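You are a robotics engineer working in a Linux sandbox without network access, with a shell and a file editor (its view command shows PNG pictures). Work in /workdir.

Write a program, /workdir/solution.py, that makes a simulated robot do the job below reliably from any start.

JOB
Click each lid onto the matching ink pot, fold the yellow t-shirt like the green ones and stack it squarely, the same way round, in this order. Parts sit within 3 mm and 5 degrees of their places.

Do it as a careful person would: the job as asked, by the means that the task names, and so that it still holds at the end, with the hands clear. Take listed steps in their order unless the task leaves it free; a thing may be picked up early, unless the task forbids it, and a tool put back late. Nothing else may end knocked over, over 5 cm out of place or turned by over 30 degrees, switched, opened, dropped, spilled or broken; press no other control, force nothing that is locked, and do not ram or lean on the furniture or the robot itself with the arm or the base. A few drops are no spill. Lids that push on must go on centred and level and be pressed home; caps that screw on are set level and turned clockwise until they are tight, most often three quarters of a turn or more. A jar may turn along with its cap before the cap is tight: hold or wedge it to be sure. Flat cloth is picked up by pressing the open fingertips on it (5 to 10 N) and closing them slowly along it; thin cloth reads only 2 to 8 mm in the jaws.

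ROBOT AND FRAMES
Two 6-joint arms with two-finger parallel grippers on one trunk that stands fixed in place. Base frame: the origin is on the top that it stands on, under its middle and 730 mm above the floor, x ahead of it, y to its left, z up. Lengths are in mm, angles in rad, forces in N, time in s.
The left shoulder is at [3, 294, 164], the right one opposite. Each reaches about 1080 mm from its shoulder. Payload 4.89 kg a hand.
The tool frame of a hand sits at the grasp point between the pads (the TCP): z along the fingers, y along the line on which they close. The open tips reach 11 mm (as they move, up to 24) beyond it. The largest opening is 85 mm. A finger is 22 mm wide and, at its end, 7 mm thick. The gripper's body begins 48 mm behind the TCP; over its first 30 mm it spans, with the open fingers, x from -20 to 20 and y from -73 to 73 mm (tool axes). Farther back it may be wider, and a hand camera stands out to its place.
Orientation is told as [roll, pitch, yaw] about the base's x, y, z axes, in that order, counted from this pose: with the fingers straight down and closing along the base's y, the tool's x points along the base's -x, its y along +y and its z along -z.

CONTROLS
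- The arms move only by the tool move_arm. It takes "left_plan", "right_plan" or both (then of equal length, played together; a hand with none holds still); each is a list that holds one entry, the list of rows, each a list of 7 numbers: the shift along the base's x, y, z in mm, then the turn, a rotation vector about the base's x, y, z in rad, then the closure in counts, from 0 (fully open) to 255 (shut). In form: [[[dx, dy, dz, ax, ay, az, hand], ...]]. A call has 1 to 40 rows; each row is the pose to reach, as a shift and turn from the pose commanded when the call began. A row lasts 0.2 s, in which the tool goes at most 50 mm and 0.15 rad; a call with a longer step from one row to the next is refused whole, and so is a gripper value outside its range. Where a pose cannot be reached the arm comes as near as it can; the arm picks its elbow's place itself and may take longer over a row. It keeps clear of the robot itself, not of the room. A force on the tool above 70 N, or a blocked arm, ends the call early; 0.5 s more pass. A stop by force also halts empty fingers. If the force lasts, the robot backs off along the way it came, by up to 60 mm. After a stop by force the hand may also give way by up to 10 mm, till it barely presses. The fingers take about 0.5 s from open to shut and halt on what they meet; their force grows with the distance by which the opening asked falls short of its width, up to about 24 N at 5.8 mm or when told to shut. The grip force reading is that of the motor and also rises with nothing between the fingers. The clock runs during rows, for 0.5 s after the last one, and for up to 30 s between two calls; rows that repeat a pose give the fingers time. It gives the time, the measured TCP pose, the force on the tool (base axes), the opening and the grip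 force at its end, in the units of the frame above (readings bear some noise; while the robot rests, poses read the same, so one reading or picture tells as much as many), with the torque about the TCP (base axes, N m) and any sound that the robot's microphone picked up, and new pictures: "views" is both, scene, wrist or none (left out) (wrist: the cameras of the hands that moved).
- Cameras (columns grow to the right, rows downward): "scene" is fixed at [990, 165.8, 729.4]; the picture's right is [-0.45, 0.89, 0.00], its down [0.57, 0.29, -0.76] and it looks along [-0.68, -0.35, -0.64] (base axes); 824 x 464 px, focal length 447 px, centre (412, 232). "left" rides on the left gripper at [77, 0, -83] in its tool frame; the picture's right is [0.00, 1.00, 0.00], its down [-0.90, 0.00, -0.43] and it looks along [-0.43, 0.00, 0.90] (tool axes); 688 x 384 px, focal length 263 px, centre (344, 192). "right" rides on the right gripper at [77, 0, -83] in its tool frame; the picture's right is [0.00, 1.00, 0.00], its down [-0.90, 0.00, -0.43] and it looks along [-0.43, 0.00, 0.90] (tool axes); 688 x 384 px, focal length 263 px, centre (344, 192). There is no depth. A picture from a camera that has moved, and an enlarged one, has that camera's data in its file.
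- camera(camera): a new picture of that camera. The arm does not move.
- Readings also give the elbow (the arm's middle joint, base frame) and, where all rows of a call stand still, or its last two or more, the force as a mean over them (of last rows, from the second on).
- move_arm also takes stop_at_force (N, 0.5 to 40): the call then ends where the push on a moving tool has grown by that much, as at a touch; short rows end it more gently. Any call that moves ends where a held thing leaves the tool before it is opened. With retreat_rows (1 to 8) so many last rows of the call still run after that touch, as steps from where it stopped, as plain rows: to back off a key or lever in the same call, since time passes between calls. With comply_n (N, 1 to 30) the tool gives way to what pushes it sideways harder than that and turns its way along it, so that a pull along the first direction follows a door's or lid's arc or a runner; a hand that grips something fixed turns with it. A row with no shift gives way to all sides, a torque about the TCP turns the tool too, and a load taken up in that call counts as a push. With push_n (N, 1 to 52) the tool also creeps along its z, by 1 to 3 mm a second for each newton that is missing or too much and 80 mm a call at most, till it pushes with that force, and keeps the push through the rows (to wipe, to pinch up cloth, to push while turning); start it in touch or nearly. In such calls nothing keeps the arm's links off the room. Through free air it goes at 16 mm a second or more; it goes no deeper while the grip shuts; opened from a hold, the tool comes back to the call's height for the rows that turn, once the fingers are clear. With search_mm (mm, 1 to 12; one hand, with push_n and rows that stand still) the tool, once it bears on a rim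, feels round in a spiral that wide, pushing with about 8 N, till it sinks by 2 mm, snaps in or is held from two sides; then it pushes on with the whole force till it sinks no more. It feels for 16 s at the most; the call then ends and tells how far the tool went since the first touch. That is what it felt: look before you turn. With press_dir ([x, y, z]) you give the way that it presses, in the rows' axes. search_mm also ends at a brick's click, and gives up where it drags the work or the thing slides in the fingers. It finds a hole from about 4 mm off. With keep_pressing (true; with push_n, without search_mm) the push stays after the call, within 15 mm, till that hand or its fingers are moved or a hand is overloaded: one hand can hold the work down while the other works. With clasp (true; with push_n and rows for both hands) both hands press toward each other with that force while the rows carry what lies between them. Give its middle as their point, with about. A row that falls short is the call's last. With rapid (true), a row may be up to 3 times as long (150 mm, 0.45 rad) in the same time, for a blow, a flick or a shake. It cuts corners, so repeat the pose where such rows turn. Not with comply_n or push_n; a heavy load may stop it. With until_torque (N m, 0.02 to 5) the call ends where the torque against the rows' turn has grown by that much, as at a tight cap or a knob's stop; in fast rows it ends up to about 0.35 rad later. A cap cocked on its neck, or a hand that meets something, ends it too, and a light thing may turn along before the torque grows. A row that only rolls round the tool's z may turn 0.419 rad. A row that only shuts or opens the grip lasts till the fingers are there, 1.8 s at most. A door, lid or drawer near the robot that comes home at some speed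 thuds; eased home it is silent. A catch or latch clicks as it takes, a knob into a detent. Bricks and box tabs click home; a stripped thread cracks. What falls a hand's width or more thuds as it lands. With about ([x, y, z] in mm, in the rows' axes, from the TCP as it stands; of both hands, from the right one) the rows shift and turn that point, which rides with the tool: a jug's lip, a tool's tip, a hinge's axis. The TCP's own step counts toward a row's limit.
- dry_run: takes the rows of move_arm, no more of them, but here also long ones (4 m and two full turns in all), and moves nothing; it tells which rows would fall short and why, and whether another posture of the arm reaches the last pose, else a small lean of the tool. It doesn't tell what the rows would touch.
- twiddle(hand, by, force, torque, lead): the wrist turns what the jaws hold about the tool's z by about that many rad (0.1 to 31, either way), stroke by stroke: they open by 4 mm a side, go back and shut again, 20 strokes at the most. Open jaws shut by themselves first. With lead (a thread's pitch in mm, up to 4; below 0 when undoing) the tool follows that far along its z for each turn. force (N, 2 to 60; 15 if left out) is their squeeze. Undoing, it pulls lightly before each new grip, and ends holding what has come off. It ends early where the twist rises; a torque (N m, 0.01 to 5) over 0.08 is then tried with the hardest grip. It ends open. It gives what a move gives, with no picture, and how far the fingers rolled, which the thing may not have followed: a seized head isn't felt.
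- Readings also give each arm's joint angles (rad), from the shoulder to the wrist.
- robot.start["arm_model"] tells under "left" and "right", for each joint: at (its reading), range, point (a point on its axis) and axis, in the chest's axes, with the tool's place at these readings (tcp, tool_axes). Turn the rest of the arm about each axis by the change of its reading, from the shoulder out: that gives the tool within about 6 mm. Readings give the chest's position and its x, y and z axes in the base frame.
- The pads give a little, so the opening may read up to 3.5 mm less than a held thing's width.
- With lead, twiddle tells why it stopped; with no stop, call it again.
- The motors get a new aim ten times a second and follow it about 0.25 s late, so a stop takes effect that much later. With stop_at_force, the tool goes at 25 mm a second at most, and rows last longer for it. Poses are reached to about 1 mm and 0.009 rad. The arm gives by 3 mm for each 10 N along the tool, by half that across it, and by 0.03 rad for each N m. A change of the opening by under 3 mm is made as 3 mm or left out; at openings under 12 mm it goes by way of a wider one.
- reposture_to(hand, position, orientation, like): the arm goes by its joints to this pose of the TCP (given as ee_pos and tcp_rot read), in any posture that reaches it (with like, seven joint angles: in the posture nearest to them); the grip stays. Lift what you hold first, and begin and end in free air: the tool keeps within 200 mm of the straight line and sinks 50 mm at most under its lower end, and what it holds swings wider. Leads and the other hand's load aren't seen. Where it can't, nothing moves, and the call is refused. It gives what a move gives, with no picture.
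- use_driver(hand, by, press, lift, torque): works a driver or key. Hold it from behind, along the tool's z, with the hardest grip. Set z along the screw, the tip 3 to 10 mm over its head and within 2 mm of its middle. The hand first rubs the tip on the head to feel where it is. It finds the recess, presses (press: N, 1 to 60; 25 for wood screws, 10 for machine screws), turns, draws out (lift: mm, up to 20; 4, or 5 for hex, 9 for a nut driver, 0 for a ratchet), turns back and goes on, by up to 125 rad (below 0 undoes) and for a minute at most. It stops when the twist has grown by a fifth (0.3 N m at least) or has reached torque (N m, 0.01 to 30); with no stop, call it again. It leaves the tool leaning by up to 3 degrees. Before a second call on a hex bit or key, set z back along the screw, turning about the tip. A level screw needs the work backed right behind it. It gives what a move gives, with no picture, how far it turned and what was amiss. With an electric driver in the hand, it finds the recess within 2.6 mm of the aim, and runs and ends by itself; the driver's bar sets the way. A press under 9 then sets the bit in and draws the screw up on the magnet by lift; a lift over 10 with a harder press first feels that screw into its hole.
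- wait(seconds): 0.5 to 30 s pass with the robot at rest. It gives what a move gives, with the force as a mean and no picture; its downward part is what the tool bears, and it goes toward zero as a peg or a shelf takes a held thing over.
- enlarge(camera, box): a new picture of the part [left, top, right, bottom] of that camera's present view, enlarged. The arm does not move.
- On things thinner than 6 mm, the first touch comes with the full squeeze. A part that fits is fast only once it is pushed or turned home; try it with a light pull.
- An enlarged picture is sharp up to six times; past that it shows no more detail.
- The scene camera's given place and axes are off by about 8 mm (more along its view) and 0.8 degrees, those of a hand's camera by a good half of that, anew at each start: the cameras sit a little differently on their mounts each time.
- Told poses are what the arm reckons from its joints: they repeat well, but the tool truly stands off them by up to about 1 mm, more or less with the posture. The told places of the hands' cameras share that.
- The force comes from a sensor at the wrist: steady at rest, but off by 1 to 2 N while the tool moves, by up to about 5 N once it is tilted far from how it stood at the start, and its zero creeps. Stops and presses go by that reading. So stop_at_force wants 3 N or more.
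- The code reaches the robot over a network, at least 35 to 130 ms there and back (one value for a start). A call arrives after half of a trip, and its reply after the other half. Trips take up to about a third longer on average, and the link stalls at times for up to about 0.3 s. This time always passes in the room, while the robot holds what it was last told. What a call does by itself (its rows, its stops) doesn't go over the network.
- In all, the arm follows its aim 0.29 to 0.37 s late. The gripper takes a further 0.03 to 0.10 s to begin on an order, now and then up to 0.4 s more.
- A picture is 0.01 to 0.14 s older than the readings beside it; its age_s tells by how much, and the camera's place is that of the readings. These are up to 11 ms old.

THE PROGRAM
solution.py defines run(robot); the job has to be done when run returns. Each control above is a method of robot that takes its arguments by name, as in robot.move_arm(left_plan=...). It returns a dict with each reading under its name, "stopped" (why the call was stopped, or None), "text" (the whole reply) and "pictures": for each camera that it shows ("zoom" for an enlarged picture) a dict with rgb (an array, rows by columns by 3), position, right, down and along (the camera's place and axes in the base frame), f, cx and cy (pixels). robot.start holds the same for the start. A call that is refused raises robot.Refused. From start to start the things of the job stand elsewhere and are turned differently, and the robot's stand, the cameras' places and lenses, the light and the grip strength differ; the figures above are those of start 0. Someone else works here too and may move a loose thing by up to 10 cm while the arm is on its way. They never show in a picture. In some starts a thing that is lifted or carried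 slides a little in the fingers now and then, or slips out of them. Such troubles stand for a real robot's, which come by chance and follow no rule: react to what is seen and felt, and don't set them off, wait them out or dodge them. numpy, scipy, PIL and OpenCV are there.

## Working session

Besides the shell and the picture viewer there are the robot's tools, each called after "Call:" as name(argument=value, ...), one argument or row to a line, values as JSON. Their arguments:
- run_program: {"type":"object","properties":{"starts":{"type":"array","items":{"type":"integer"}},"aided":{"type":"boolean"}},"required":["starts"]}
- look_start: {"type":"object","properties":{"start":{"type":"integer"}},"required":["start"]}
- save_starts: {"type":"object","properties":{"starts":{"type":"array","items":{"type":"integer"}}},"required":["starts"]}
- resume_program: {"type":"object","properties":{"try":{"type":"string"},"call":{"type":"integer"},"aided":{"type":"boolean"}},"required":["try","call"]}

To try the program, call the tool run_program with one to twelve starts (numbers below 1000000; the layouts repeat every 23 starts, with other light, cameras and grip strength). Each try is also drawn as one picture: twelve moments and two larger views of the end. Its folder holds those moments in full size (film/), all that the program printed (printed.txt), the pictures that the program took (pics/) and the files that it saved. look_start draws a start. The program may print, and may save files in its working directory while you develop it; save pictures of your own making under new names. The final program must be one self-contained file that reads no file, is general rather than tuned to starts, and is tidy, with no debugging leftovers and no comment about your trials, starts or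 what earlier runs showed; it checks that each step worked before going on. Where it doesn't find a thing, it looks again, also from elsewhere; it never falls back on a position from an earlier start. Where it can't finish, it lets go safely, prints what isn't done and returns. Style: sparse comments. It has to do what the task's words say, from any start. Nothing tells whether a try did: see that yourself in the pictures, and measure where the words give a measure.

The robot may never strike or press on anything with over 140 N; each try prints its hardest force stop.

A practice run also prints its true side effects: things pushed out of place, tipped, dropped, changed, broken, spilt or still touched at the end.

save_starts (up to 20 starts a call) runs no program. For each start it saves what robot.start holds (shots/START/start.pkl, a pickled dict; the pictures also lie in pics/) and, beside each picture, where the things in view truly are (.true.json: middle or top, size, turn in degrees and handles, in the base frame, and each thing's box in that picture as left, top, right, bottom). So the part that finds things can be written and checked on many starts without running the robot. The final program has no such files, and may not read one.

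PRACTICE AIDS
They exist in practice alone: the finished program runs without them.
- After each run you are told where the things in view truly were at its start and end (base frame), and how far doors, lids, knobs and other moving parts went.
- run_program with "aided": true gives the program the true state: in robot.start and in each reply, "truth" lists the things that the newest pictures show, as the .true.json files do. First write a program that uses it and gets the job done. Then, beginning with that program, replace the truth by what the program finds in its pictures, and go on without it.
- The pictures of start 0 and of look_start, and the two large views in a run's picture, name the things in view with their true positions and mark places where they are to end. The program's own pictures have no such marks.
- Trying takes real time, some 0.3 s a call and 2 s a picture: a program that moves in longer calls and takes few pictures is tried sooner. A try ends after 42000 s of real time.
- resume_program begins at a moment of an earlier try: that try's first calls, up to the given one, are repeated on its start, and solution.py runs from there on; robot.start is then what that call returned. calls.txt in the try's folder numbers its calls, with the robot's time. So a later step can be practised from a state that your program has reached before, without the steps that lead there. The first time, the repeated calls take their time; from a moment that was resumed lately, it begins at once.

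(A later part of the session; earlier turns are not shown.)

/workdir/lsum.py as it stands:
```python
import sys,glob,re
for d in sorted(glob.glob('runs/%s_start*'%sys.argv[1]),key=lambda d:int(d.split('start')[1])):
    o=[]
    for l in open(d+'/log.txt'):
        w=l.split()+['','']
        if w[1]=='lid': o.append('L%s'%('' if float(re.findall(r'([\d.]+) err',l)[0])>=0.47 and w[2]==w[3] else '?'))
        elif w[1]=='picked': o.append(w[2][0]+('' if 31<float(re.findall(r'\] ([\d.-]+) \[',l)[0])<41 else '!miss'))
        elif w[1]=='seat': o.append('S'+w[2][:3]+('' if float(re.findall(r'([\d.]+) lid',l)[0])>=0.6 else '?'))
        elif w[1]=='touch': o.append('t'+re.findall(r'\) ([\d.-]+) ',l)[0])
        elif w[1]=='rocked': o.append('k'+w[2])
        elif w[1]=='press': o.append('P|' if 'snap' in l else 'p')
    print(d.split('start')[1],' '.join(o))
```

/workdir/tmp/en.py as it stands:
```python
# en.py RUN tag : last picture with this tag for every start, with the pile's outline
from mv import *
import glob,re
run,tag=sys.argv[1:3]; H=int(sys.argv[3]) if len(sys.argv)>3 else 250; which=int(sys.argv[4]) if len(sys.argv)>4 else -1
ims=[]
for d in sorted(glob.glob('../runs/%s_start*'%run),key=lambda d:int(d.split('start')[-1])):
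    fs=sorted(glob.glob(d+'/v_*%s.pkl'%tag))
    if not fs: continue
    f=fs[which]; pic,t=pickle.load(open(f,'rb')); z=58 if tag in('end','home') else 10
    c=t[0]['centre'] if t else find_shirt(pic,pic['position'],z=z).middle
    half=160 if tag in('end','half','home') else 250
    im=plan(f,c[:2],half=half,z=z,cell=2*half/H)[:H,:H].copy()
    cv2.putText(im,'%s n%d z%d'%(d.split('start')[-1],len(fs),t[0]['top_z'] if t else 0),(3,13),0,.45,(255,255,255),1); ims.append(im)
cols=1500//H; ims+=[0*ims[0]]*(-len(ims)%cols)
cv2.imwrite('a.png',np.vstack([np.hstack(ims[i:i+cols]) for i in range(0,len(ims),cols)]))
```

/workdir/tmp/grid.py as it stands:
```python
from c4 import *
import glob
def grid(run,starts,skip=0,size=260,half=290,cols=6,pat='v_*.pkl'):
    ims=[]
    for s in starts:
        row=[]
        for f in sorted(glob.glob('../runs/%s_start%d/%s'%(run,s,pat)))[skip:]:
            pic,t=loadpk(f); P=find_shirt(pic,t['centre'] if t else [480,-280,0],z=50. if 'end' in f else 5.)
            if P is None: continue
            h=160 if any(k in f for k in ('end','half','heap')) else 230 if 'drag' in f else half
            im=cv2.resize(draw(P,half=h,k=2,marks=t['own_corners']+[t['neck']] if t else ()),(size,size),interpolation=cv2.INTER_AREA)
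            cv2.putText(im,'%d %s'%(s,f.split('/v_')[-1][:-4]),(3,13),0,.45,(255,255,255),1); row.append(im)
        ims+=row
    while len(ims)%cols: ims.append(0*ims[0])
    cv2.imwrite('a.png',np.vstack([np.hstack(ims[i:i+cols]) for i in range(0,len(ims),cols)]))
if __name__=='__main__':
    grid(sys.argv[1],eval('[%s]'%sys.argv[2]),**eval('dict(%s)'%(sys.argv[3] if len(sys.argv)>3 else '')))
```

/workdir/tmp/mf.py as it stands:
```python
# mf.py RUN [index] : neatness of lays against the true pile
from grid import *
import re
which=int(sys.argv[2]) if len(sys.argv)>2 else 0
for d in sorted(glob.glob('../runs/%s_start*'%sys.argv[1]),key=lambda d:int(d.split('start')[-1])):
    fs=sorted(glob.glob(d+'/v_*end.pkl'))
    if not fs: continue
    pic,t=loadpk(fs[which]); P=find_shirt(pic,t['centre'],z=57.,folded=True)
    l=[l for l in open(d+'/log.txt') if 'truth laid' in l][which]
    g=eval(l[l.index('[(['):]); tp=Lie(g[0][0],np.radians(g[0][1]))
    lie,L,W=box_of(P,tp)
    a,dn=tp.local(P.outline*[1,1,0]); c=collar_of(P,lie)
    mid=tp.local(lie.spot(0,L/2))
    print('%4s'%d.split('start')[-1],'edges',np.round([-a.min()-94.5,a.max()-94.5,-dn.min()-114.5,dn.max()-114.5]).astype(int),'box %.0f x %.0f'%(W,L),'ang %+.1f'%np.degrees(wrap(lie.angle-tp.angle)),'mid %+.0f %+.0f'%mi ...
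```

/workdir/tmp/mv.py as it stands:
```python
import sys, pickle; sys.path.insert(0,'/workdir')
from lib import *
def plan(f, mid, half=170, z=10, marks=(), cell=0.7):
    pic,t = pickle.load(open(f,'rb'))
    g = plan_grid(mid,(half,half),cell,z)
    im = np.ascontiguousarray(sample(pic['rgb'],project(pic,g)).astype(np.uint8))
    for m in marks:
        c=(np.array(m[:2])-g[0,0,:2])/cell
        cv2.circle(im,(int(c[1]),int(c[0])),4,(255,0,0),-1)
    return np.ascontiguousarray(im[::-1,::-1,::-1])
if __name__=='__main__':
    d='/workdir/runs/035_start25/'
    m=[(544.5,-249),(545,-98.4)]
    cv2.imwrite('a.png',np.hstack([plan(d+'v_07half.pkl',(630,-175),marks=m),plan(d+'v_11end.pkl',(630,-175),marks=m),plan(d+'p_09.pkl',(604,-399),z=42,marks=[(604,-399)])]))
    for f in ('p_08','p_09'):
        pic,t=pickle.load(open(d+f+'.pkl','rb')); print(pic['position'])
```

Call:
run_program(
  starts=[253,254,255,256,257,258,259,260,261,272,274,275],
  aided=true,
)

```text
start 253: the program ran to its end; ended at 745 s after 223 calls; force stops 0; side effects: none; picture: runs/056_start253/film.png
truly, at the start (base frame, mm): ink pot strip middle [421.0, 100.0, 21.0], turned 91.0 degrees; green pot lid middle [356.0, 183.0, 11.0], turned 91.0 degrees; blue pot lid middle [542.0, 163.0, 11.0], turned 146.0 degrees; red pot lid middle [255.0, 172.0, 9.0], turned 127.0 degrees; purple pot lid middle [482.0, 186.0, 11.0], turned 91.0 degrees; black pot lid middle [419.0, 184.0, 11.0], turned 91.0 degrees; yellow t-shirt middle [176.0, -604.0, 33.0], its own corners (two of the hem, then the upper outer ends) [[132.0, -580.0, 1.0], [196.0, -594.0, 1.0], [263.0, -602.0, 1.0], [106.0, -630.0, 1.0]], the middle of its top edge [219.0, -609.0, 40.0], 18% lying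 open; folded green t-shirt middle [463.0, -613.0, 31.0], turned 87.0 degrees; folded green t-shirt middle [464.0, -613.0, 10.0], turned 84.0 degrees; inking mat middle [420.0, 142.0, 3.0], turned 91.0 degrees
truly, at the end (base frame, mm): ink pot strip middle [421.0, 100.0, 21.0], turned 91.0 degrees; green pot lid middle [356.0, 183.0, 11.0], turned 91.0 degrees; blue pot lid middle [542.0, 163.0, 11.0], turned 146.0 degrees; red pot lid middle [255.0, 172.0, 9.0], turned 127.0 degrees; purple pot lid middle [482.0, 186.0, 11.0], turned 91.0 degrees; black pot lid middle [419.0, 184.0, 11.0], turned 91.0 degrees; yellow t-shirt middle [476.0, -602.0, 57.0], its own corners (two of the hem, then the upper outer ends) [[401.0, -684.0, 51.0], [409.0, -538.0, 54.0], [409.0, -536.0, 57.0], [448.0, -614.0, 56.0]], the middle of its top edge [359.0, -624.0, 42.0], 28% lying open; folded green t-shirt middle [470.0, -609.0, 31.0], turned 91.0 degrees; folded green t-shirt middle [471.0, -610.0, 10.0], turned 90.0 degrees
Done.

start 254: the program ran to its end; ended at 725 s after 291 calls; force stops 0; side effects: none; picture: runs/056_start254/film.png
truly, at the start (base frame, mm): ink pot strip middle [530.0, 91.0, 21.0], turned 93.0 degrees; green pot lid middle [462.0, 211.0, 10.0], turned -52.0 degrees; blue pot lid middle [652.0, 180.0, 11.0], turned 93.0 degrees; red pot lid middle [373.0, 165.0, 11.0], turned -83.0 degrees; purple pot lid middle [589.0, 178.0, 11.0], turned 93.0 degrees; black pot lid middle [531.0, 165.0, 11.0], turned 26.0 degrees; yellow t-shirt middle [280.0, -581.0, 33.0], its own corners (two of the hem, then the upper outer ends) [[230.0, -579.0, 1.0], [294.0, -563.0, 1.0], [357.0, -540.0, 1.0], [229.0, -636.0, 1.0]],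 the middle of its top edge [321.0, -566.0, 40.0], 19% lying open; inking mat middle [528.0, 133.0, 3.0], turned 93.0 degrees; folded green t-shirt middle [564.0, -623.0, 31.0], turned 83.0 degrees; folded green t-shirt middle [566.0, -620.0, 10.0], turned 81.0 degrees
truly, at the end (base frame, mm): ink pot strip middle [532.0, 92.0, 21.0], turned 93.0 degrees; green pot lid middle [636.0, 97.0, 33.0], turned -155.0 degrees; blue pot lid middle [584.0, 94.0, 33.0], turned 96.0 degrees; red pot lid middle [532.0, 92.0, 33.0], turned -78.0 degrees; purple pot lid middle [480.0, 90.0, 33.0], turned 96.0 degrees; black pot lid middle [428.0, 87.0, 33.0], turned 29.0 degrees; yellow t-shirt middle [566.0, -612.0, 55.0], its own corners (two of the hem, then the upper outer ends) [[461.0, -652.0, 56.0], [494.0, -548.0, 50.0], [522.0, -632.0, 51.0], [546.0, -571.0, 58.0]], the middle of its top edge [451.0, -604.0, 43.0], 28% lying open; folded green t-shirt middle [558.0, -615.0, 31.0], turned 83.0 degrees; folded green t-shirt middle [555.0, -610.0, 10.0], turned 83.0 degrees
Done.

start 255: the program ran to its end; ended at 496 s after 167 calls; force stops 0; side effects: none; picture: runs/056_start255/film.png
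truly, at the start (base frame, mm): ink pot strip middle [571.0, 111.0, 21.0], turned 107.0 degrees; green pot lid middle [486.0, 173.0, 11.0], turned 107.0 degrees; blue pot lid middle [697.0, 220.0, 11.0], turned -17.0 degrees; red pot lid middle [426.0, 154.0, 11.0], turned 107.0 degrees; purple pot lid middle [607.0, 210.0, 11.0], turned 107.0 degrees; black pot lid middle [547.0, 191.0, 11.0], turned 107.0 degrees; yellow t-shirt middle [323.0, -590.0, 33.0], its own corners (two of the hem, then the upper outer ends) [[276.0, -573.0, 1.0], [342.0, -577.0, 1.0], [409.0, -574.0, 1.0], [258.0, -628.0, 1.0]], the middle of its top edge [367.0, -587.0, 39.0], 18% lying open; folded green t-shirt middle [611.0, -579.0, 31.0], turned 93.0 degrees; folded green t-shirt middle [612.0, -584.0, 10.0], turned 90.0 degrees; inking mat middle [559.0, 151.0, 3.0], turned 107.0 degrees
truly, at the end (base frame, mm): ink pot strip middle [571.0, 111.0, 21.0], turned 107.0 degrees; green pot lid middle [486.0, 173.0, 11.0], turned 107.0 degrees; blue pot lid middle [697.0, 220.0, 11.0], turned -17.0 degrees; red pot lid middle [426.0, 154.0, 11.0], turned 107.0 degrees; purple pot lid middle [607.0, 210.0, 11.0], turned 107.0 degrees; black pot lid middle [547.0, 191.0, 11.0], turned 107.0 degrees; yellow t-shirt middle [619.0, -565.0, 56.0], its own corners (two of the hem, then the upper outer ends) [[522.0, -620.0, 48.0], [535.0, -507.0, 49.0], [604.0, -568.0, 54.0], [592.0, -557.0, 46.0]], the middle of its top edge [506.0, -565.0, 43.0], 27% lying open; folded green t-shirt middle [615.0, -569.0, 31.0], turned 93.0 degrees; folded green t-shirt middle [614.0, -573.0, 10.0], turned 91.0 degrees
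Done.

start 256: the program ran to its end; ended at 721 s after 272 calls; force stops 0; side effects: none; picture: runs/056_start256/film.png
truly, at the start (base frame, mm): ink pot strip middle [255.0, 85.0, 21.0], turned -92.0 degrees; green pot lid middle [324.0, 193.0, 11.0], turned -7.0 degrees; blue pot lid middle [394.0, 186.0, 11.0], turned -46.0 degrees; red pot lid middle [262.0, 172.0, 11.0], turned -152.0 degrees; purple pot lid middle [448.0, 97.0, 11.0], turned 8.0 degrees; black pot lid middle [528.0, 94.0, 11.0], turned 163.0 degrees; yellow t-shirt middle [169.0, -639.0, 33.0], its own corners (two of the hem, then the upper outer ends) [[120.0, -630.0, 1.0], [185.0, -624.0, 1.0], [251.0, -610.0, 1.0], [110.0, -686.0, 1.0]], the middle of its top edge [211.0, -630.0, 39.0], 18% lying open; folded green t-shirt middle [481.0, -642.0, 31.0], turned 92.0 degrees; folded green t-shirt middle [482.0, -646.0, 10.0], turned 89.0 degrees; inking mat middle [412.0, 135.0, 3.0], turned 89.0 degrees
truly, at the end (base frame, mm): ink pot strip middle [259.0, 88.0, 21.0], turned -92.0 degrees; green pot lid middle [155.0, 91.0, 33.0], turned -12.0 degrees; blue pot lid middle [207.0, 89.0, 33.0], turned -48.0 degrees; red pot lid middle [259.0, 88.0, 33.0], turned -156.0 degrees; purple pot lid middle [311.0, 86.0, 33.0], turned 7.0 degrees; black pot lid middle [363.0, 85.0, 33.0], turned 162.0 degrees; yellow t-shirt middle [487.0, -627.0, 53.0], its own corners (two of the hem, then the upper outer ends) [[413.0, -747.0, 45.0], [401.0, -565.0, 48.0], [423.0, -662.0, 49.0], [507.0, -631.0, 52.0]], the middle of its top edge [367.0, -629.0, 41.0], 32% lying open; folded green t-shirt middle [484.0, -630.0, 31.0], turned 94.0 degrees; folded green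 t-shirt middle [482.0, -632.0, 10.0], turned 92.0 degrees
Done.

start 257: the program ran to its end; ended at 501 s after 159 calls; force stops 0; side effects: none; picture: runs/056_start257/film.png
truly, at the start (base frame, mm): ink pot strip middle [607.0, 89.0, 21.0], turned 90.0 degrees; green pot lid middle [546.0, 150.0, 11.0], turned 177.0 degrees; blue pot lid middle [763.0, 192.0, 10.0], turned -157.0 degrees; red pot lid middle [488.0, 190.0, 11.0], turned 165.0 degrees; purple pot lid middle [662.0, 162.0, 11.0], turned -152.0 degrees; black pot lid middle [606.0, 173.0, 11.0], turned 90.0 degrees; yellow t-shirt middle [362.0, -603.0, 33.0], its own corners (two of the hem, then the upper outer ends) [[317.0, -581.0, 1.0], [382.0, -592.0, 1.0], [449.0, -597.0, 1.0], [293.0, -633.0, 1.0]], the middle of its top edge [406.0, -605.0, 39.0], 18% lying open; inking mat middle [607.0, 131.0, 3.0], turned 90.0 degrees; folded green t-shirt middle [671.0, -627.0, 31.0], turned 94.0 degrees; folded green t-shirt middle [670.0, -633.0, 10.0], turned 91.0 degrees
truly, at the end (base frame, mm): ink pot strip middle [607.0, 89.0, 21.0], turned 90.0 degrees; green pot lid middle [546.0, 150.0, 11.0], turned 177.0 degrees; blue pot lid middle [763.0, 192.0, 10.0], turned -157.0 degrees; red pot lid middle [488.0, 190.0, 11.0], turned 165.0 degrees; purple pot lid middle [662.0, 162.0, 11.0], turned -152.0 degrees; black pot lid middle [606.0, 173.0, 11.0], turned 90.0 degrees; yellow t-shirt middle [663.0, -620.0, 55.0], its own corners (two of the hem, then the upper outer ends) [[572.0, -659.0, 49.0], [581.0, -573.0, 50.0], [628.0, -553.0, 56.0], [629.0, -665.0, 53.0]], the middle of its top edge [549.0, -613.0, 43.0], 27% lying open
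Done.

start 258: the program ran to its end; ended at 573 s after 268 calls; force stops 0; side effects: none; picture: runs/056_start258/film.png
truly, at the start (base frame, mm): ink pot strip middle [185.0, 65.0, 21.0], turned 101.0 degrees; green pot lid middle [116.0, 165.0, 11.0], turned 132.0 degrees; blue pot lid middle [282.0, 303.0, 11.0], turned -77.0 degrees; red pot lid middle [25.0, 129.0, 9.0], turned 70.0 degrees; purple pot lid middle [204.0, 292.0, 11.0], turned 81.0 degrees; black pot lid middle [162.0, 207.0, 11.0], turned 132.0 degrees; yellow t-shirt middle [544.0, -538.0, 33.0], its own corners (two of the hem, then the upper outer ends) [[512.0, -577.0, 1.0], [538.0, -517.0, 1.0], [558.0, -452.0, 1.0], [557.0, -612.0, 1.0]], the middle of its top edge [556.0, -496.0, 40.0], 18% lying open; folded green t-shirt middle [735.0, -296.0, 31.0], turned 135.0 degrees; folded green t-shirt middle [738.0, -296.0, 10.0], turned 132.0 degrees
truly, at the end (base frame, mm): ink pot strip middle [189.0, 63.0, 21.0], turned 101.0 degrees; green pot lid middle [291.0, 83.0, 29.0], turned 143.0 degrees; blue pot lid middle [240.0, 73.0, 31.0], turned -82.0 degrees; red pot lid middle [190.0, 63.0, 33.0], turned 84.0 degrees; purple pot lid middle [139.0, 52.0, 35.0], turned 154.0 degrees; black pot lid middle [88.0, 42.0, 36.0], turned 130.0 degrees; yellow t-shirt middle [723.0, -279.0, 55.0], its own corners (two of the hem, then the upper outer ends) [[668.0, -378.0, 48.0], [617.0, -271.0, 55.0], [715.0, -302.0, 61.0], [692.0, -259.0, 50.0]], the middle of its top edge [629.0, -340.0, 43.0], 27% lying open; folded green t-shirt middle [727.0, -289.0, 31.0], turned 131.0 degrees; folded green t-shirt middle [728.0, -285.0, 10.0], turned 129.0 degrees
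Done.

start 259: the program ran to its end; ended at 608 s after 197 calls; force stops 0; side effects: none; picture: runs/056_start259/film.png
truly, at the start (base frame, mm): ink pot strip middle [613.0, 102.0, 21.0], turned 84.0 degrees; green pot lid middle [559.0, 192.0, 11.0], turned 84.0 degrees; blue pot lid middle [741.0, 210.0, 10.0], turned -19.0 degrees; red pot lid middle [496.0, 199.0, 11.0], turned 84.0 degrees; purple pot lid middle [684.0, 179.0, 11.0], turned 84.0 degrees; black pot lid middle [621.0, 186.0, 11.0], turned 84.0 degrees; yellow t-shirt middle [360.0, -648.0, 33.0], its own corners (two of the hem, then the upper outer ends) [[311.0, -636.0, 1.0], [377.0, -634.0, 1.0], [443.0, -624.0, 1.0], [298.0, -691.0, 1.0]], the middle of its top edge [403.0, -642.0, 40.0], 18% lying open; inking mat middle [617.0, 144.0, 3.0], turned 84.0 degrees; folded green t-shirt middle [663.0, -622.0, 31.0], turned 97.0 degrees; folded green t-shirt middle [663.0, -630.0, 10.0], turned 94.0 degrees
truly, at the end (base frame, mm): ink pot strip middle [613.0, 102.0, 21.0], turned 84.0 degrees; green pot lid middle [559.0, 192.0, 11.0], turned 84.0 degrees; blue pot lid middle [741.0, 210.0, 10.0], turned -19.0 degrees; red pot lid middle [496.0, 199.0, 11.0], turned 84.0 degrees; purple pot lid middle [684.0, 179.0, 11.0], turned 84.0 degrees; black pot lid middle [621.0, 186.0, 11.0], turned 84.0 degrees; yellow t-shirt middle [658.0, -610.0, 56.0], its own corners (two of the hem, then the upper outer ends) [[563.0, -665.0, 50.0], [582.0, -540.0, 52.0], [602.0, -536.0, 57.0], [640.0, -611.0, 55.0]], the middle of its top edge [544.0, -632.0, 43.0], 29% lying open; folded green t-shirt middle [652.0, -618.0, 31.0], turned 94.0 degrees; folded green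 t-shirt middle [648.0, -621.0, 10.0], turned 93.0 degrees
Done.

start 260: the program ran to its end; ended at 621 s after 260 calls; force stops 0; side effects: none; picture: runs/056_start260/film.png
truly, at the start (base frame, mm): ink pot strip middle [579.0, 74.0, 21.0], turned 100.0 degrees; green pot lid middle [502.0, 146.0, 11.0], turned 100.0 degrees; blue pot lid middle [716.0, 180.0, 11.0], turned 130.0 degrees; red pot lid middle [418.0, 107.0, 11.0], turned -110.0 degrees; purple pot lid middle [626.0, 168.0, 11.0], turned 100.0 degrees; black pot lid middle [552.0, 173.0, 11.0], turned 104.0 degrees; yellow t-shirt middle [336.0, -602.0, 33.0], its own corners (two of the hem, then the upper outer ends) [[294.0, -575.0, 1.0], [357.0, -594.0, 1.0], [423.0, -605.0, 1.0], [264.0, -624.0, 1.0]], the middle of its top edge [379.0, -609.0, 39.0], 18% lying open; inking mat middle [572.0, 116.0, 3.0], turned 100.0 degrees; folded green t-shirt middle [613.0, -605.0, 31.0], turned 89.0 degrees; folded green t-shirt middle [615.0, -607.0, 10.0], turned 87.0 degrees
truly, at the end (base frame, mm): ink pot strip middle [583.0, 77.0, 21.0], turned 100.0 degrees; green pot lid middle [686.0, 95.0, 33.0], turned 95.0 degrees; blue pot lid middle [634.0, 86.0, 33.0], turned 125.0 degrees; red pot lid middle [583.0, 77.0, 33.0], turned -115.0 degrees; purple pot lid middle [532.0, 67.0, 33.0], turned 95.0 degrees; black pot lid middle [481.0, 58.0, 33.0], turned 114.0 degrees; yellow t-shirt middle [609.0, -599.0, 54.0], its own corners (two of the hem, then the upper outer ends) [[526.0, -626.0, 49.0], [553.0, -510.0, 50.0], [581.0, -618.0, 65.0], [577.0, -619.0, 49.0]], the middle of its top edge [486.0, -584.0, 39.0], 30% lying open; folded green t-shirt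 middle [604.0, -600.0, 31.0], turned 88.0 degrees; folded green t-shirt middle [603.0, -599.0, 10.0], turned 87.0 degrees
Done.

start 261: the program ran to its end; ended at 584 s after 202 calls; force stops 0; side effects: none; picture: runs/056_start261/film.png
truly, at the start (base frame, mm): ink pot strip middle [618.0, 74.0, 21.0], turned 94.0 degrees; green pot lid middle [551.0, 194.0, 10.0], turned -86.0 degrees; blue pot lid middle [731.0, 201.0, 11.0], turned 19.0 degrees; red pot lid middle [499.0, 133.0, 11.0], turned 46.0 degrees; purple pot lid middle [685.0, 139.0, 11.0], turned -173.0 degrees; black pot lid middle [612.0, 158.0, 11.0], turned 94.0 degrees; yellow t-shirt middle [408.0, -661.0, 33.0], its own corners (two of the hem, then the upper outer ends) [[362.0, -642.0, 1.0], [427.0, -649.0, 1.0], [494.0, -649.0, 1.0], [341.0, -695.0, 1.0]], the middle of its top edge [452.0, -661.0, 39.0], 19% lying open; inking mat middle [615.0, 116.0, 3.0], turned 94.0 degrees; folded green t-shirt middle [663.0, -575.0, 31.0], turned 92.0 degrees; folded green t-shirt middle [664.0, -580.0, 10.0], turned 90.0 degrees
truly, at the end (base frame, mm): ink pot strip middle [618.0, 74.0, 21.0], turned 94.0 degrees; green pot lid middle [551.0, 194.0, 10.0], turned -86.0 degrees; blue pot lid middle [731.0, 201.0, 11.0], turned 19.0 degrees; red pot lid middle [499.0, 133.0, 11.0], turned 46.0 degrees; purple pot lid middle [685.0, 139.0, 11.0], turned -173.0 degrees; black pot lid middle [612.0, 158.0, 11.0], turned 94.0 degrees; yellow t-shirt middle [661.0, -572.0, 55.0], its own corners (two of the hem, then the upper outer ends) [[579.0, -610.0, 48.0], [582.0, -527.0, 49.0], [635.0, -535.0, 58.0], [641.0, -570.0, 55.0]], the middle of its top edge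 [538.0, -577.0, 44.0], 28% lying open; folded green t-shirt middle [653.0, -573.0, 31.0], turned 90.0 degrees; folded green t-shirt middle [651.0, -573.0, 10.0], turned 88.0 degrees
Done.

start 272: the program ran to its end; ended at 710 s after 345 calls; force stops 0; side effects: none; picture: runs/056_start272/film.png
truly, at the start (base frame, mm): ink pot strip middle [393.0, 76.0, 21.0], turned -80.0 degrees; green pot lid middle [488.0, 225.0, 9.0], turned -116.0 degrees; blue pot lid middle [672.0, 122.0, 10.0], turned 66.0 degrees; red pot lid middle [352.0, 210.0, 9.0], turned 179.0 degrees; purple pot lid middle [607.0, 94.0, 11.0], turned 56.0 degrees; black pot lid middle [667.0, 209.0, 9.0], turned -73.0 degrees; yellow t-shirt middle [273.0, -591.0, 33.0], its own corners (two of the hem, then the upper outer ends) [[229.0, -567.0, 1.0], [293.0, -581.0, 1.0], [360.0, -588.0, 1.0], [203.0, -618.0, 1.0]], the middle of its top edge [316.0, -595.0, 39.0], 18% lying open; folded green t-shirt middle [559.0, -629.0, 31.0], turned 95.0 degrees; folded green t-shirt middle [559.0, -635.0, 10.0], turned 92.0 degrees; inking mat middle [510.0, 139.0, 3.0], turned 87.0 degrees
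truly, at the end (base frame, mm): ink pot strip middle [398.0, 72.0, 21.0], turned -84.0 degrees; green pot lid middle [295.0, 61.0, 33.0], turned 176.0 degrees; blue pot lid middle [347.0, 66.0, 33.0], turned 72.0 degrees; red pot lid middle [398.0, 72.0, 33.0], turned -174.0 degrees; purple pot lid middle [450.0, 77.0, 33.0], turned 48.0 degrees; black pot lid middle [502.0, 82.0, 33.0], turned 167.0 degrees; yellow t-shirt middle [558.0, -603.0, 55.0], its own corners (two of the hem, then the upper outer ends) [[488.0, -687.0, 49.0], [468.0, -559.0, 49.0], [531.0, -639.0, 51.0], [521.0, -594.0, 55.0]], the middle of its top edge [442.0, -628.0, 42.0], 29% lying open
Done.

start 274: the program ran to its end; ended at 695 s after 299 calls; force stops 0; side effects: none; picture: runs/056_start274/film.png
truly, at the start (base frame, mm): ink pot strip middle [577.0, 72.0, 21.0], turned -107.0 degrees; green pot lid middle [454.0, 165.0, 10.0], turned 73.0 degrees; blue pot lid middle [766.0, 206.0, 11.0], turned 75.0 degrees; red pot lid middle [493.0, 220.0, 11.0], turned 93.0 degrees; purple pot lid middle [681.0, 169.0, 11.0], turned -56.0 degrees; black pot lid middle [614.0, 186.0, 11.0], turned 91.0 degrees; yellow t-shirt middle [360.0, -625.0, 33.0], its own corners (two of the hem, then the upper outer ends) [[310.0, -618.0, 1.0], [375.0, -609.0, 1.0], [440.0, -592.0, 1.0], [304.0, -675.0, 1.0]], the middle of its top edge [402.0, -614.0, 40.0], 19% lying open; folded green t-shirt middle [670.0, -615.0, 31.0], turned 88.0 degrees; folded green t-shirt middle [672.0, -616.0, 10.0], turned 86.0 degrees; inking mat middle [614.0, 144.0, 3.0], turned 91.0 degrees
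truly, at the end (base frame, mm): ink pot strip middle [579.0, 71.0, 21.0], turned -106.0 degrees; green pot lid middle [479.0, 100.0, 33.0], turned 56.0 degrees; blue pot lid middle [529.0, 86.0, 33.0], turned 27.0 degrees; red pot lid middle [579.0, 71.0, 33.0], turned -13.0 degrees; purple pot lid middle [629.0, 57.0, 33.0], turned 142.0 degrees; black pot lid middle [679.0, 42.0, 33.0], turned -75.0 degrees; yellow t-shirt middle [670.0, -598.0, 55.0], its own corners (two of the hem, then the upper outer ends) [[571.0, -647.0, 52.0], [591.0, -560.0, 49.0], [630.0, -615.0, 60.0], [634.0, -572.0, 50.0]], the middle of its top edge [556.0, -608.0, 43.0], 29% lying open; folded green t-shirt middle [661.0, -608.0, 31.0], turned 90.0 degrees; folded green t-shirt middle [660.0, -608.0, 10.0], turned 88.0 degrees
Done.

start 275: the program ran to its end; ended at 608 s after 213 calls; force stops 0; side effects: none; picture: runs/056_start275/film.png
truly, at the start (base frame, mm): ink pot strip middle [675.0, 71.0, 21.0], turned 94.0 degrees; green pot lid middle [470.0, 73.0, 10.0], turned -93.0 degrees; blue pot lid middle [753.0, 210.0, 10.0], turned 44.0 degrees; red pot lid middle [537.0, 198.0, 11.0], turned -166.0 degrees; purple pot lid middle [680.0, 164.0, 11.0], turned -64.0 degrees; black pot lid middle [487.0, 135.0, 11.0], turned 73.0 degrees; yellow t-shirt middle [357.0, -609.0, 33.0], its own corners (two of the hem, then the upper outer ends) [[319.0, -577.0, 1.0], [378.0, -603.0, 1.0], [442.0, -623.0, 1.0], [283.0, -621.0, 1.0]], the middle of its top edge [398.0, -621.0, 40.0], 19% lying open; inking mat middle [623.0, 132.0, 3.0], turned 89.0 degrees; folded green t-shirt middle [671.0, -604.0, 31.0], turned 95.0 degrees
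truly, at the end (base frame, mm): ink pot strip middle [675.0, 71.0, 21.0], turned 94.0 degrees; green pot lid middle [470.0, 73.0, 10.0], turned -93.0 degrees; blue pot lid middle [753.0, 210.0, 10.0], turned 44.0 degrees; red pot lid middle [537.0, 198.0, 11.0], turned -166.0 degrees; purple pot lid middle [680.0, 164.0, 11.0], turned -64.0 degrees; black pot lid middle [487.0, 135.0, 11.0], turned 73.0 degrees; yellow t-shirt middle [663.0, -591.0, 54.0], its own corners (two of the hem, then the upper outer ends) [[606.0, -703.0, 47.0], [576.0, -560.0, 49.0], [584.0, -558.0, 51.0], [652.0, -616.0, 50.0]], the middle of its top edge [552.0, -637.0, 43.0], 30% lying open; folded green t-shirt middle [658.0, -600.0, 31.0], turned 102.0 degrees; folded green t-shirt middle [655.0, -607.0, 10.0], turned 102.0 degrees
Done.
```

```bash
cd /workdir/tmp && python sm.py 056;  python mf.py 056 -1 | grep -v ^collar; (cd ..; python lsum.py 056); python en.py 056 half; cp a.png m1.png; python en.py 056 home; cp a.png m2.png; python -c "
import cv2,numpy as np
cv2.imwrite('a.png',np.vstack([cv2.imread('m1.png'),cv2.imread('m2.png')]))"
```

```text
253 (127) B- 7.3 B- <cuff2:30,cuff3:32> 7.3/7.3 STOP: spa439 T289_284_323 dra222 4.1/3.2 B.99:36/19@-14 dra125 3.2/4.1 B.0:29/5@-10 for129 3.5/3.2 B.0:15/12@-12 dra70 2.4/3.5 B.0:17/6@-11 X-1 E 3.5/4.3 STOP: spa304 B.0:27/5@-13 dra54 3.2/4.1 B.0:19/6@-10 X-4 5.1/4.1 STOP: B.0:29/4@-9 for67 3.2/3.5 B.99:12/5@-8 X-7 4.9/3.5 5.7/3.5 bul2 st430x161 3.2/1.9 bu226x170 sh10,220 7.6/7.3 bu222x174 out13 M0.41/0.59 sh-10,-214 bu221x29 sh6,-17 sh40,14 bu222x93 sh8,-18 sh19,9 bu205x167 (5063)
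254 (302) B- 4.3 B- <cuff2:26,cuff3:37> 7.9/4.8 spa447 T286_261_310 dra239 4.3/3.1 B.0:52/10@-7 dra138 4.1/3.6 B.0:23/3@-8 X50 for188 2.9/3.1 B.0:11/7@-4 X-3 3.1/3.1 3.1/3.1 bul2 st433x173 3.6/3.6 bu218x179 sh-60,7 sh25,219 7.9/7.7 bu223x181 out6 M0.19/0.31 sh-26,-210 sh61,-7 bu220x182 (4276)
255 (108) B- 8.3 B- <cuff2:21,cuff3:37> 4.4/5.3 spa446 T278_262_276 dra256 2.7/3.6 B.0:12/4@3 X1 E 4.4/4.4 STOP: spa293 B.98:25/3@-4 dra40 3.6/4.1 B.0:19/4@2 X-1 2.7/3.2 B.0:31/5@7 for61 3.2/3.2 B.0:5/7@7 X-3 5.3/2.7 3.6/3.6 bul4 st439x176 3.6/2.4 bu216x182 sh-4,220 8.3/7.1 bu218x178 out10 M0.46/0.61 sh-0,-215 bu220x179 (4341)
256 (315) B- 3.2 B- <cuff2:21,cuff3:38> 4.3/4.9 spa446 T292_281_308 dra230 3.6/2.9 B.99:15/7@-13 X-3 3.2/3.6 2.3/0.0 4.9/2.0 bul6 st443x185 0.0/2.9 st444x186 2.0/3.6 bu227x193 sh-3,200 5.9/6.5 bu223x200 out11 sh0,-16 bu224x199 out11 sh1,-15 bu222x200 M0.70/0.45 sh-0,-196 bu222x200 (4166)
257 (111) B- 3.6 B- <cuff2:12,cuff3:40> 6.3/5.9 spa446 T286_260_290 dra250 4.0/2.6 B.98:15/2@2 X-2 E 3.6/3.6 STOP: spa299 B.0:20/3@-3 X-1 3.3/2.6 4.0/3.3 bul3 st440x172 2.6/2.3 bu220x174 sh-120,-7 sh-14,240 6.9/6.3 bu217x176 out7 M0.40/0.52 sh7,-230 sh126,4 bu219x177 (3917)
258 (346) B- 3.2 B- <cuff2:17,cuff3:39> 5.2/4.9 spa447 T277_248_280 dra260 3.6/2.3 B.97:14/3@1 X8 for66 2.9/3.6 B.0:14/7@2 X1 4.3/2.9 2.3/2.9 bul2 st436x171 3.6/3.2 bu218x178 sh-66,75 6.5/7.2 bu213x181 out7 M0.57/0.62 sh59,-76 bu215x180 (3569)
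259 (117) B- 2.8 B- <cuff2:15,cuff3:37> 3.7/4.8 spa447 T284_258_283 dra255 3.2/2.8 B.95:162/5@-1 for192 2.1/2.1 B.99:23/4@6 X-4 3.7/3.7 B.99:22/3@4 X-3 E 3.2/3.7 STOP: spa298 B.0:30/5@0 for64 2.3/3.7 B.99:19/5@3 X-3 3.7/3.7 B.0:24/3@6 for45 2.3/3.7 B.0:11/6@8 X-4 3.9/2.8 3.9/3.2 bul4 st435x183 2.3/3.2 STOP: bu219x183 sh-119,-14 sh-22,199 7.1/6.9 bu225x192 out12 M0.48/0.51 sh15,-193 sh105,8 bu222x191 (4746)
260 (291) B- 4.1 B- <cuff2:18,cuff3:37> 8.0/7.7 spa445 T272_256_260 dra260 3.6/2.7 B.94:149/10@-2 for179 2.4/3.2 B.99:14/5@6 X-5 3.6/3.2 3.6/3.6 bul5 st436x189 2.7/4.4 bu225x188 sh-60,1 sh3,200 7.7/7.7 bu233x188 out7 M0.51/0.31 sh-6,-196 sh64,-2 bu231x187 (4033)
261 (100) B- 3.6 B- <cuff2:24,cuff3:40> 8.3/4.3 spa446 T270_258_264 dra260 2.5/2.2 B.96:167/16@1 for197 3.2/3.2 B.99:31/16@2 dra108 2.9/2.9 B.0:14/3@3 X0 E 4.0/4.0 STOP: spa300 B.0:18/4@-6 X-2 3.2/4.0 B.99:27/5@-3 for57 2.5/2.9 B.0:11/5@-2 X-2 4.3/3.2 3.2/2.5 bul16 3.2 bul5 st433x177 2.5/8.3 bu225x181 sh-120,-0 sh0,140 7.9/7.2 bu235x178 out9 M0.40/0.44 sh-0,-134 sh117,0 bu229x178 (4477)
272 (481) B- 4.0 B- <cuff2:10,cuff3:36> 4.8/8.0 spa446 T272_254_280 dra258 3.5/1.9 B.97:22/4@-1 for61 3.2/2.9 B.99:17/3@3 X-2 4.8/3.2 3.2/2.9 bul2 st432x176 3.2/7.7 bu218x176 sh-21,219 7.2/8.0 bu222x189 out8 M0.31/0.29 sh32,-217 sh-12,-2 bu223x187 (3997)
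274 (389) B- 8.2 B- <cuff2:19,cuff3:41> 8.2/4.8 spa446 T276_236_265 dra260 4.1/2.4 B.96:22/3@-8 for70 2.7/2.7 B.99:10/7@-4 X-5 4.8/3.1 4.4/2.7 bul3 st444x176 3.1/8.5 bu215x181 sh-150,4 sh4,160 8.2/6.8 bu227x191 out8 M0.46/0.37 sh-0,-163 sh144,0 bu226x192 (4100)
275 (122) B- 3.2 B- <cuff2:18,cuff3:37> 6.0/4.4 STOP: spa444 T276_250_276 dra260 4.0/3.2 B.98:30/4@3 for60 2.4/3.2 B.99:15/18@-1 dra80 3.2/2.4 B.0:10/4@2 X-2 E 4.0/3.2 STOP: spa311 B.97:36/7@0 for66 2.8/2.8 B.99:20/3@0 X-4 4.8/3.6 STOP: B.0:32/3@4 dra59 3.6/2.0 B.0:24/3@1 X-2 4.4/2.4 3.2/2.8 bul5 st429x174 3.2/2.8 bu226x186 sh-180,-9 sh-8,160 7.6/6.0 bu228x191 out14 sh5,-17 bu229x187 out14 sh5,-17 bu232x190 M0.54/0.53 sh41,-177 sh135,32 bu228x190 (4493)
 253 edges [-8  4  4 -3] box 172 x 224 ang +0.9 mid +4 -7 true +6 +6 out 8 collar -16 top 79.0
 254 edges [-2  1  1 -5] box 180 x 221 ang -0.3 mid +1 -6 true +4 +9 out 4 collar -10 top 78.0
 255 edges [-8 10 -6 -2] box 179 x 217 ang -1.8 mid +6 -0 true +5 +5 out 8 collar 2 top 78.0
 256 edges [14 10  1 -5] box 201 x 221 ang +2.4 mid -0 -3 true +3 +4 out 6 collar 12 top 74.0
 257 edges [-6  3  0 -5] box 176 x 219 ang -5.2 mid +1 -5 true +2 +4 out 4 collar 2 top 74.0
 258 edges [-3 17  0 -1] box 181 x 213 ang -7.2 mid +10 -3 true +10 +3 out 4 collar 0 top 79.0
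 259 edges [ 4 11  3 -3] box 192 x 225 ang +1.0 mid +2 -5 true +7 +7 out 8 collar -12 top 77.0
 260 edges [-2 13  6  4] box 188 x 235 ang -4.0 mid +6 -8 true +2 +5 out 5 collar 4 top 73.0
 261 edges [ 4 -2 10 -4] box 178 x 235 ang +0.9 mid -2 -8 true +2 +7 out 6 collar -6 top 75.0
 272 edges [-1  9  1 -9] box 188 x 222 ang +1.7 mid +7 -7 true +9 +2 out 5 collar 2 top 78.0
 274 edges [-5 14  1 -3] box 192 x 228 ang -0.7 mid +8 -3 true +10 +8 out 4 collar -14 top 76.0
 275 edges [6 9 8 2] box 191 x 231 ang +6.1 mid +5 -4 true +8 +6 out 7 collar -14 top 75.0
253 
254 L r Sbla t0.6 P| L r Spur t0.9 P| L r Sred t7.1 k-0.1 P| L r Sblu t0.9 P| L L L L? r Sgre t0.8 P|
255 
256 L? L L r Sbla t-2.5 P| L r Spur t-0.5 P| L r Sred t6.3 k0.7 P| L r Sblu t4.5 k-0.6 P| L r Sgre t4.6 k-0.8 P|
257 
258 L r Sbla t-0.7 P| L L L L r Spur t8.9 k-0.2 P| L L L L l Sred t5.1 k-2.0 P| L l Sblu t0.4 P| L L L L l Sgre t0.4 P|
259 
260 L? L L r Sbla t6.9 k0.6 P| L r Spur t0.5 P| L r Sred t0.1 P| L L r Sblu t6.1 k-0.3 P| L r Sgre t-0.5 P|
261 
272 L? L L L L L l!miss L? L L L L l Sbla t7.3 k1.1 P| L l Spur t1.3 P| L L L L l Sred t8.9 k2.3 P| L L L L l Sblu t1.9 P| L L L L? l Sgre t1.0 P|
274 L L L L l Sbla t-0.6 P| L L L L l Spur t0.1 P| L L L L l Sred t-0.1 P| L L L L l Sblu t-0.1 P| L L L L l Sgre t-0.3 P|
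275 
```

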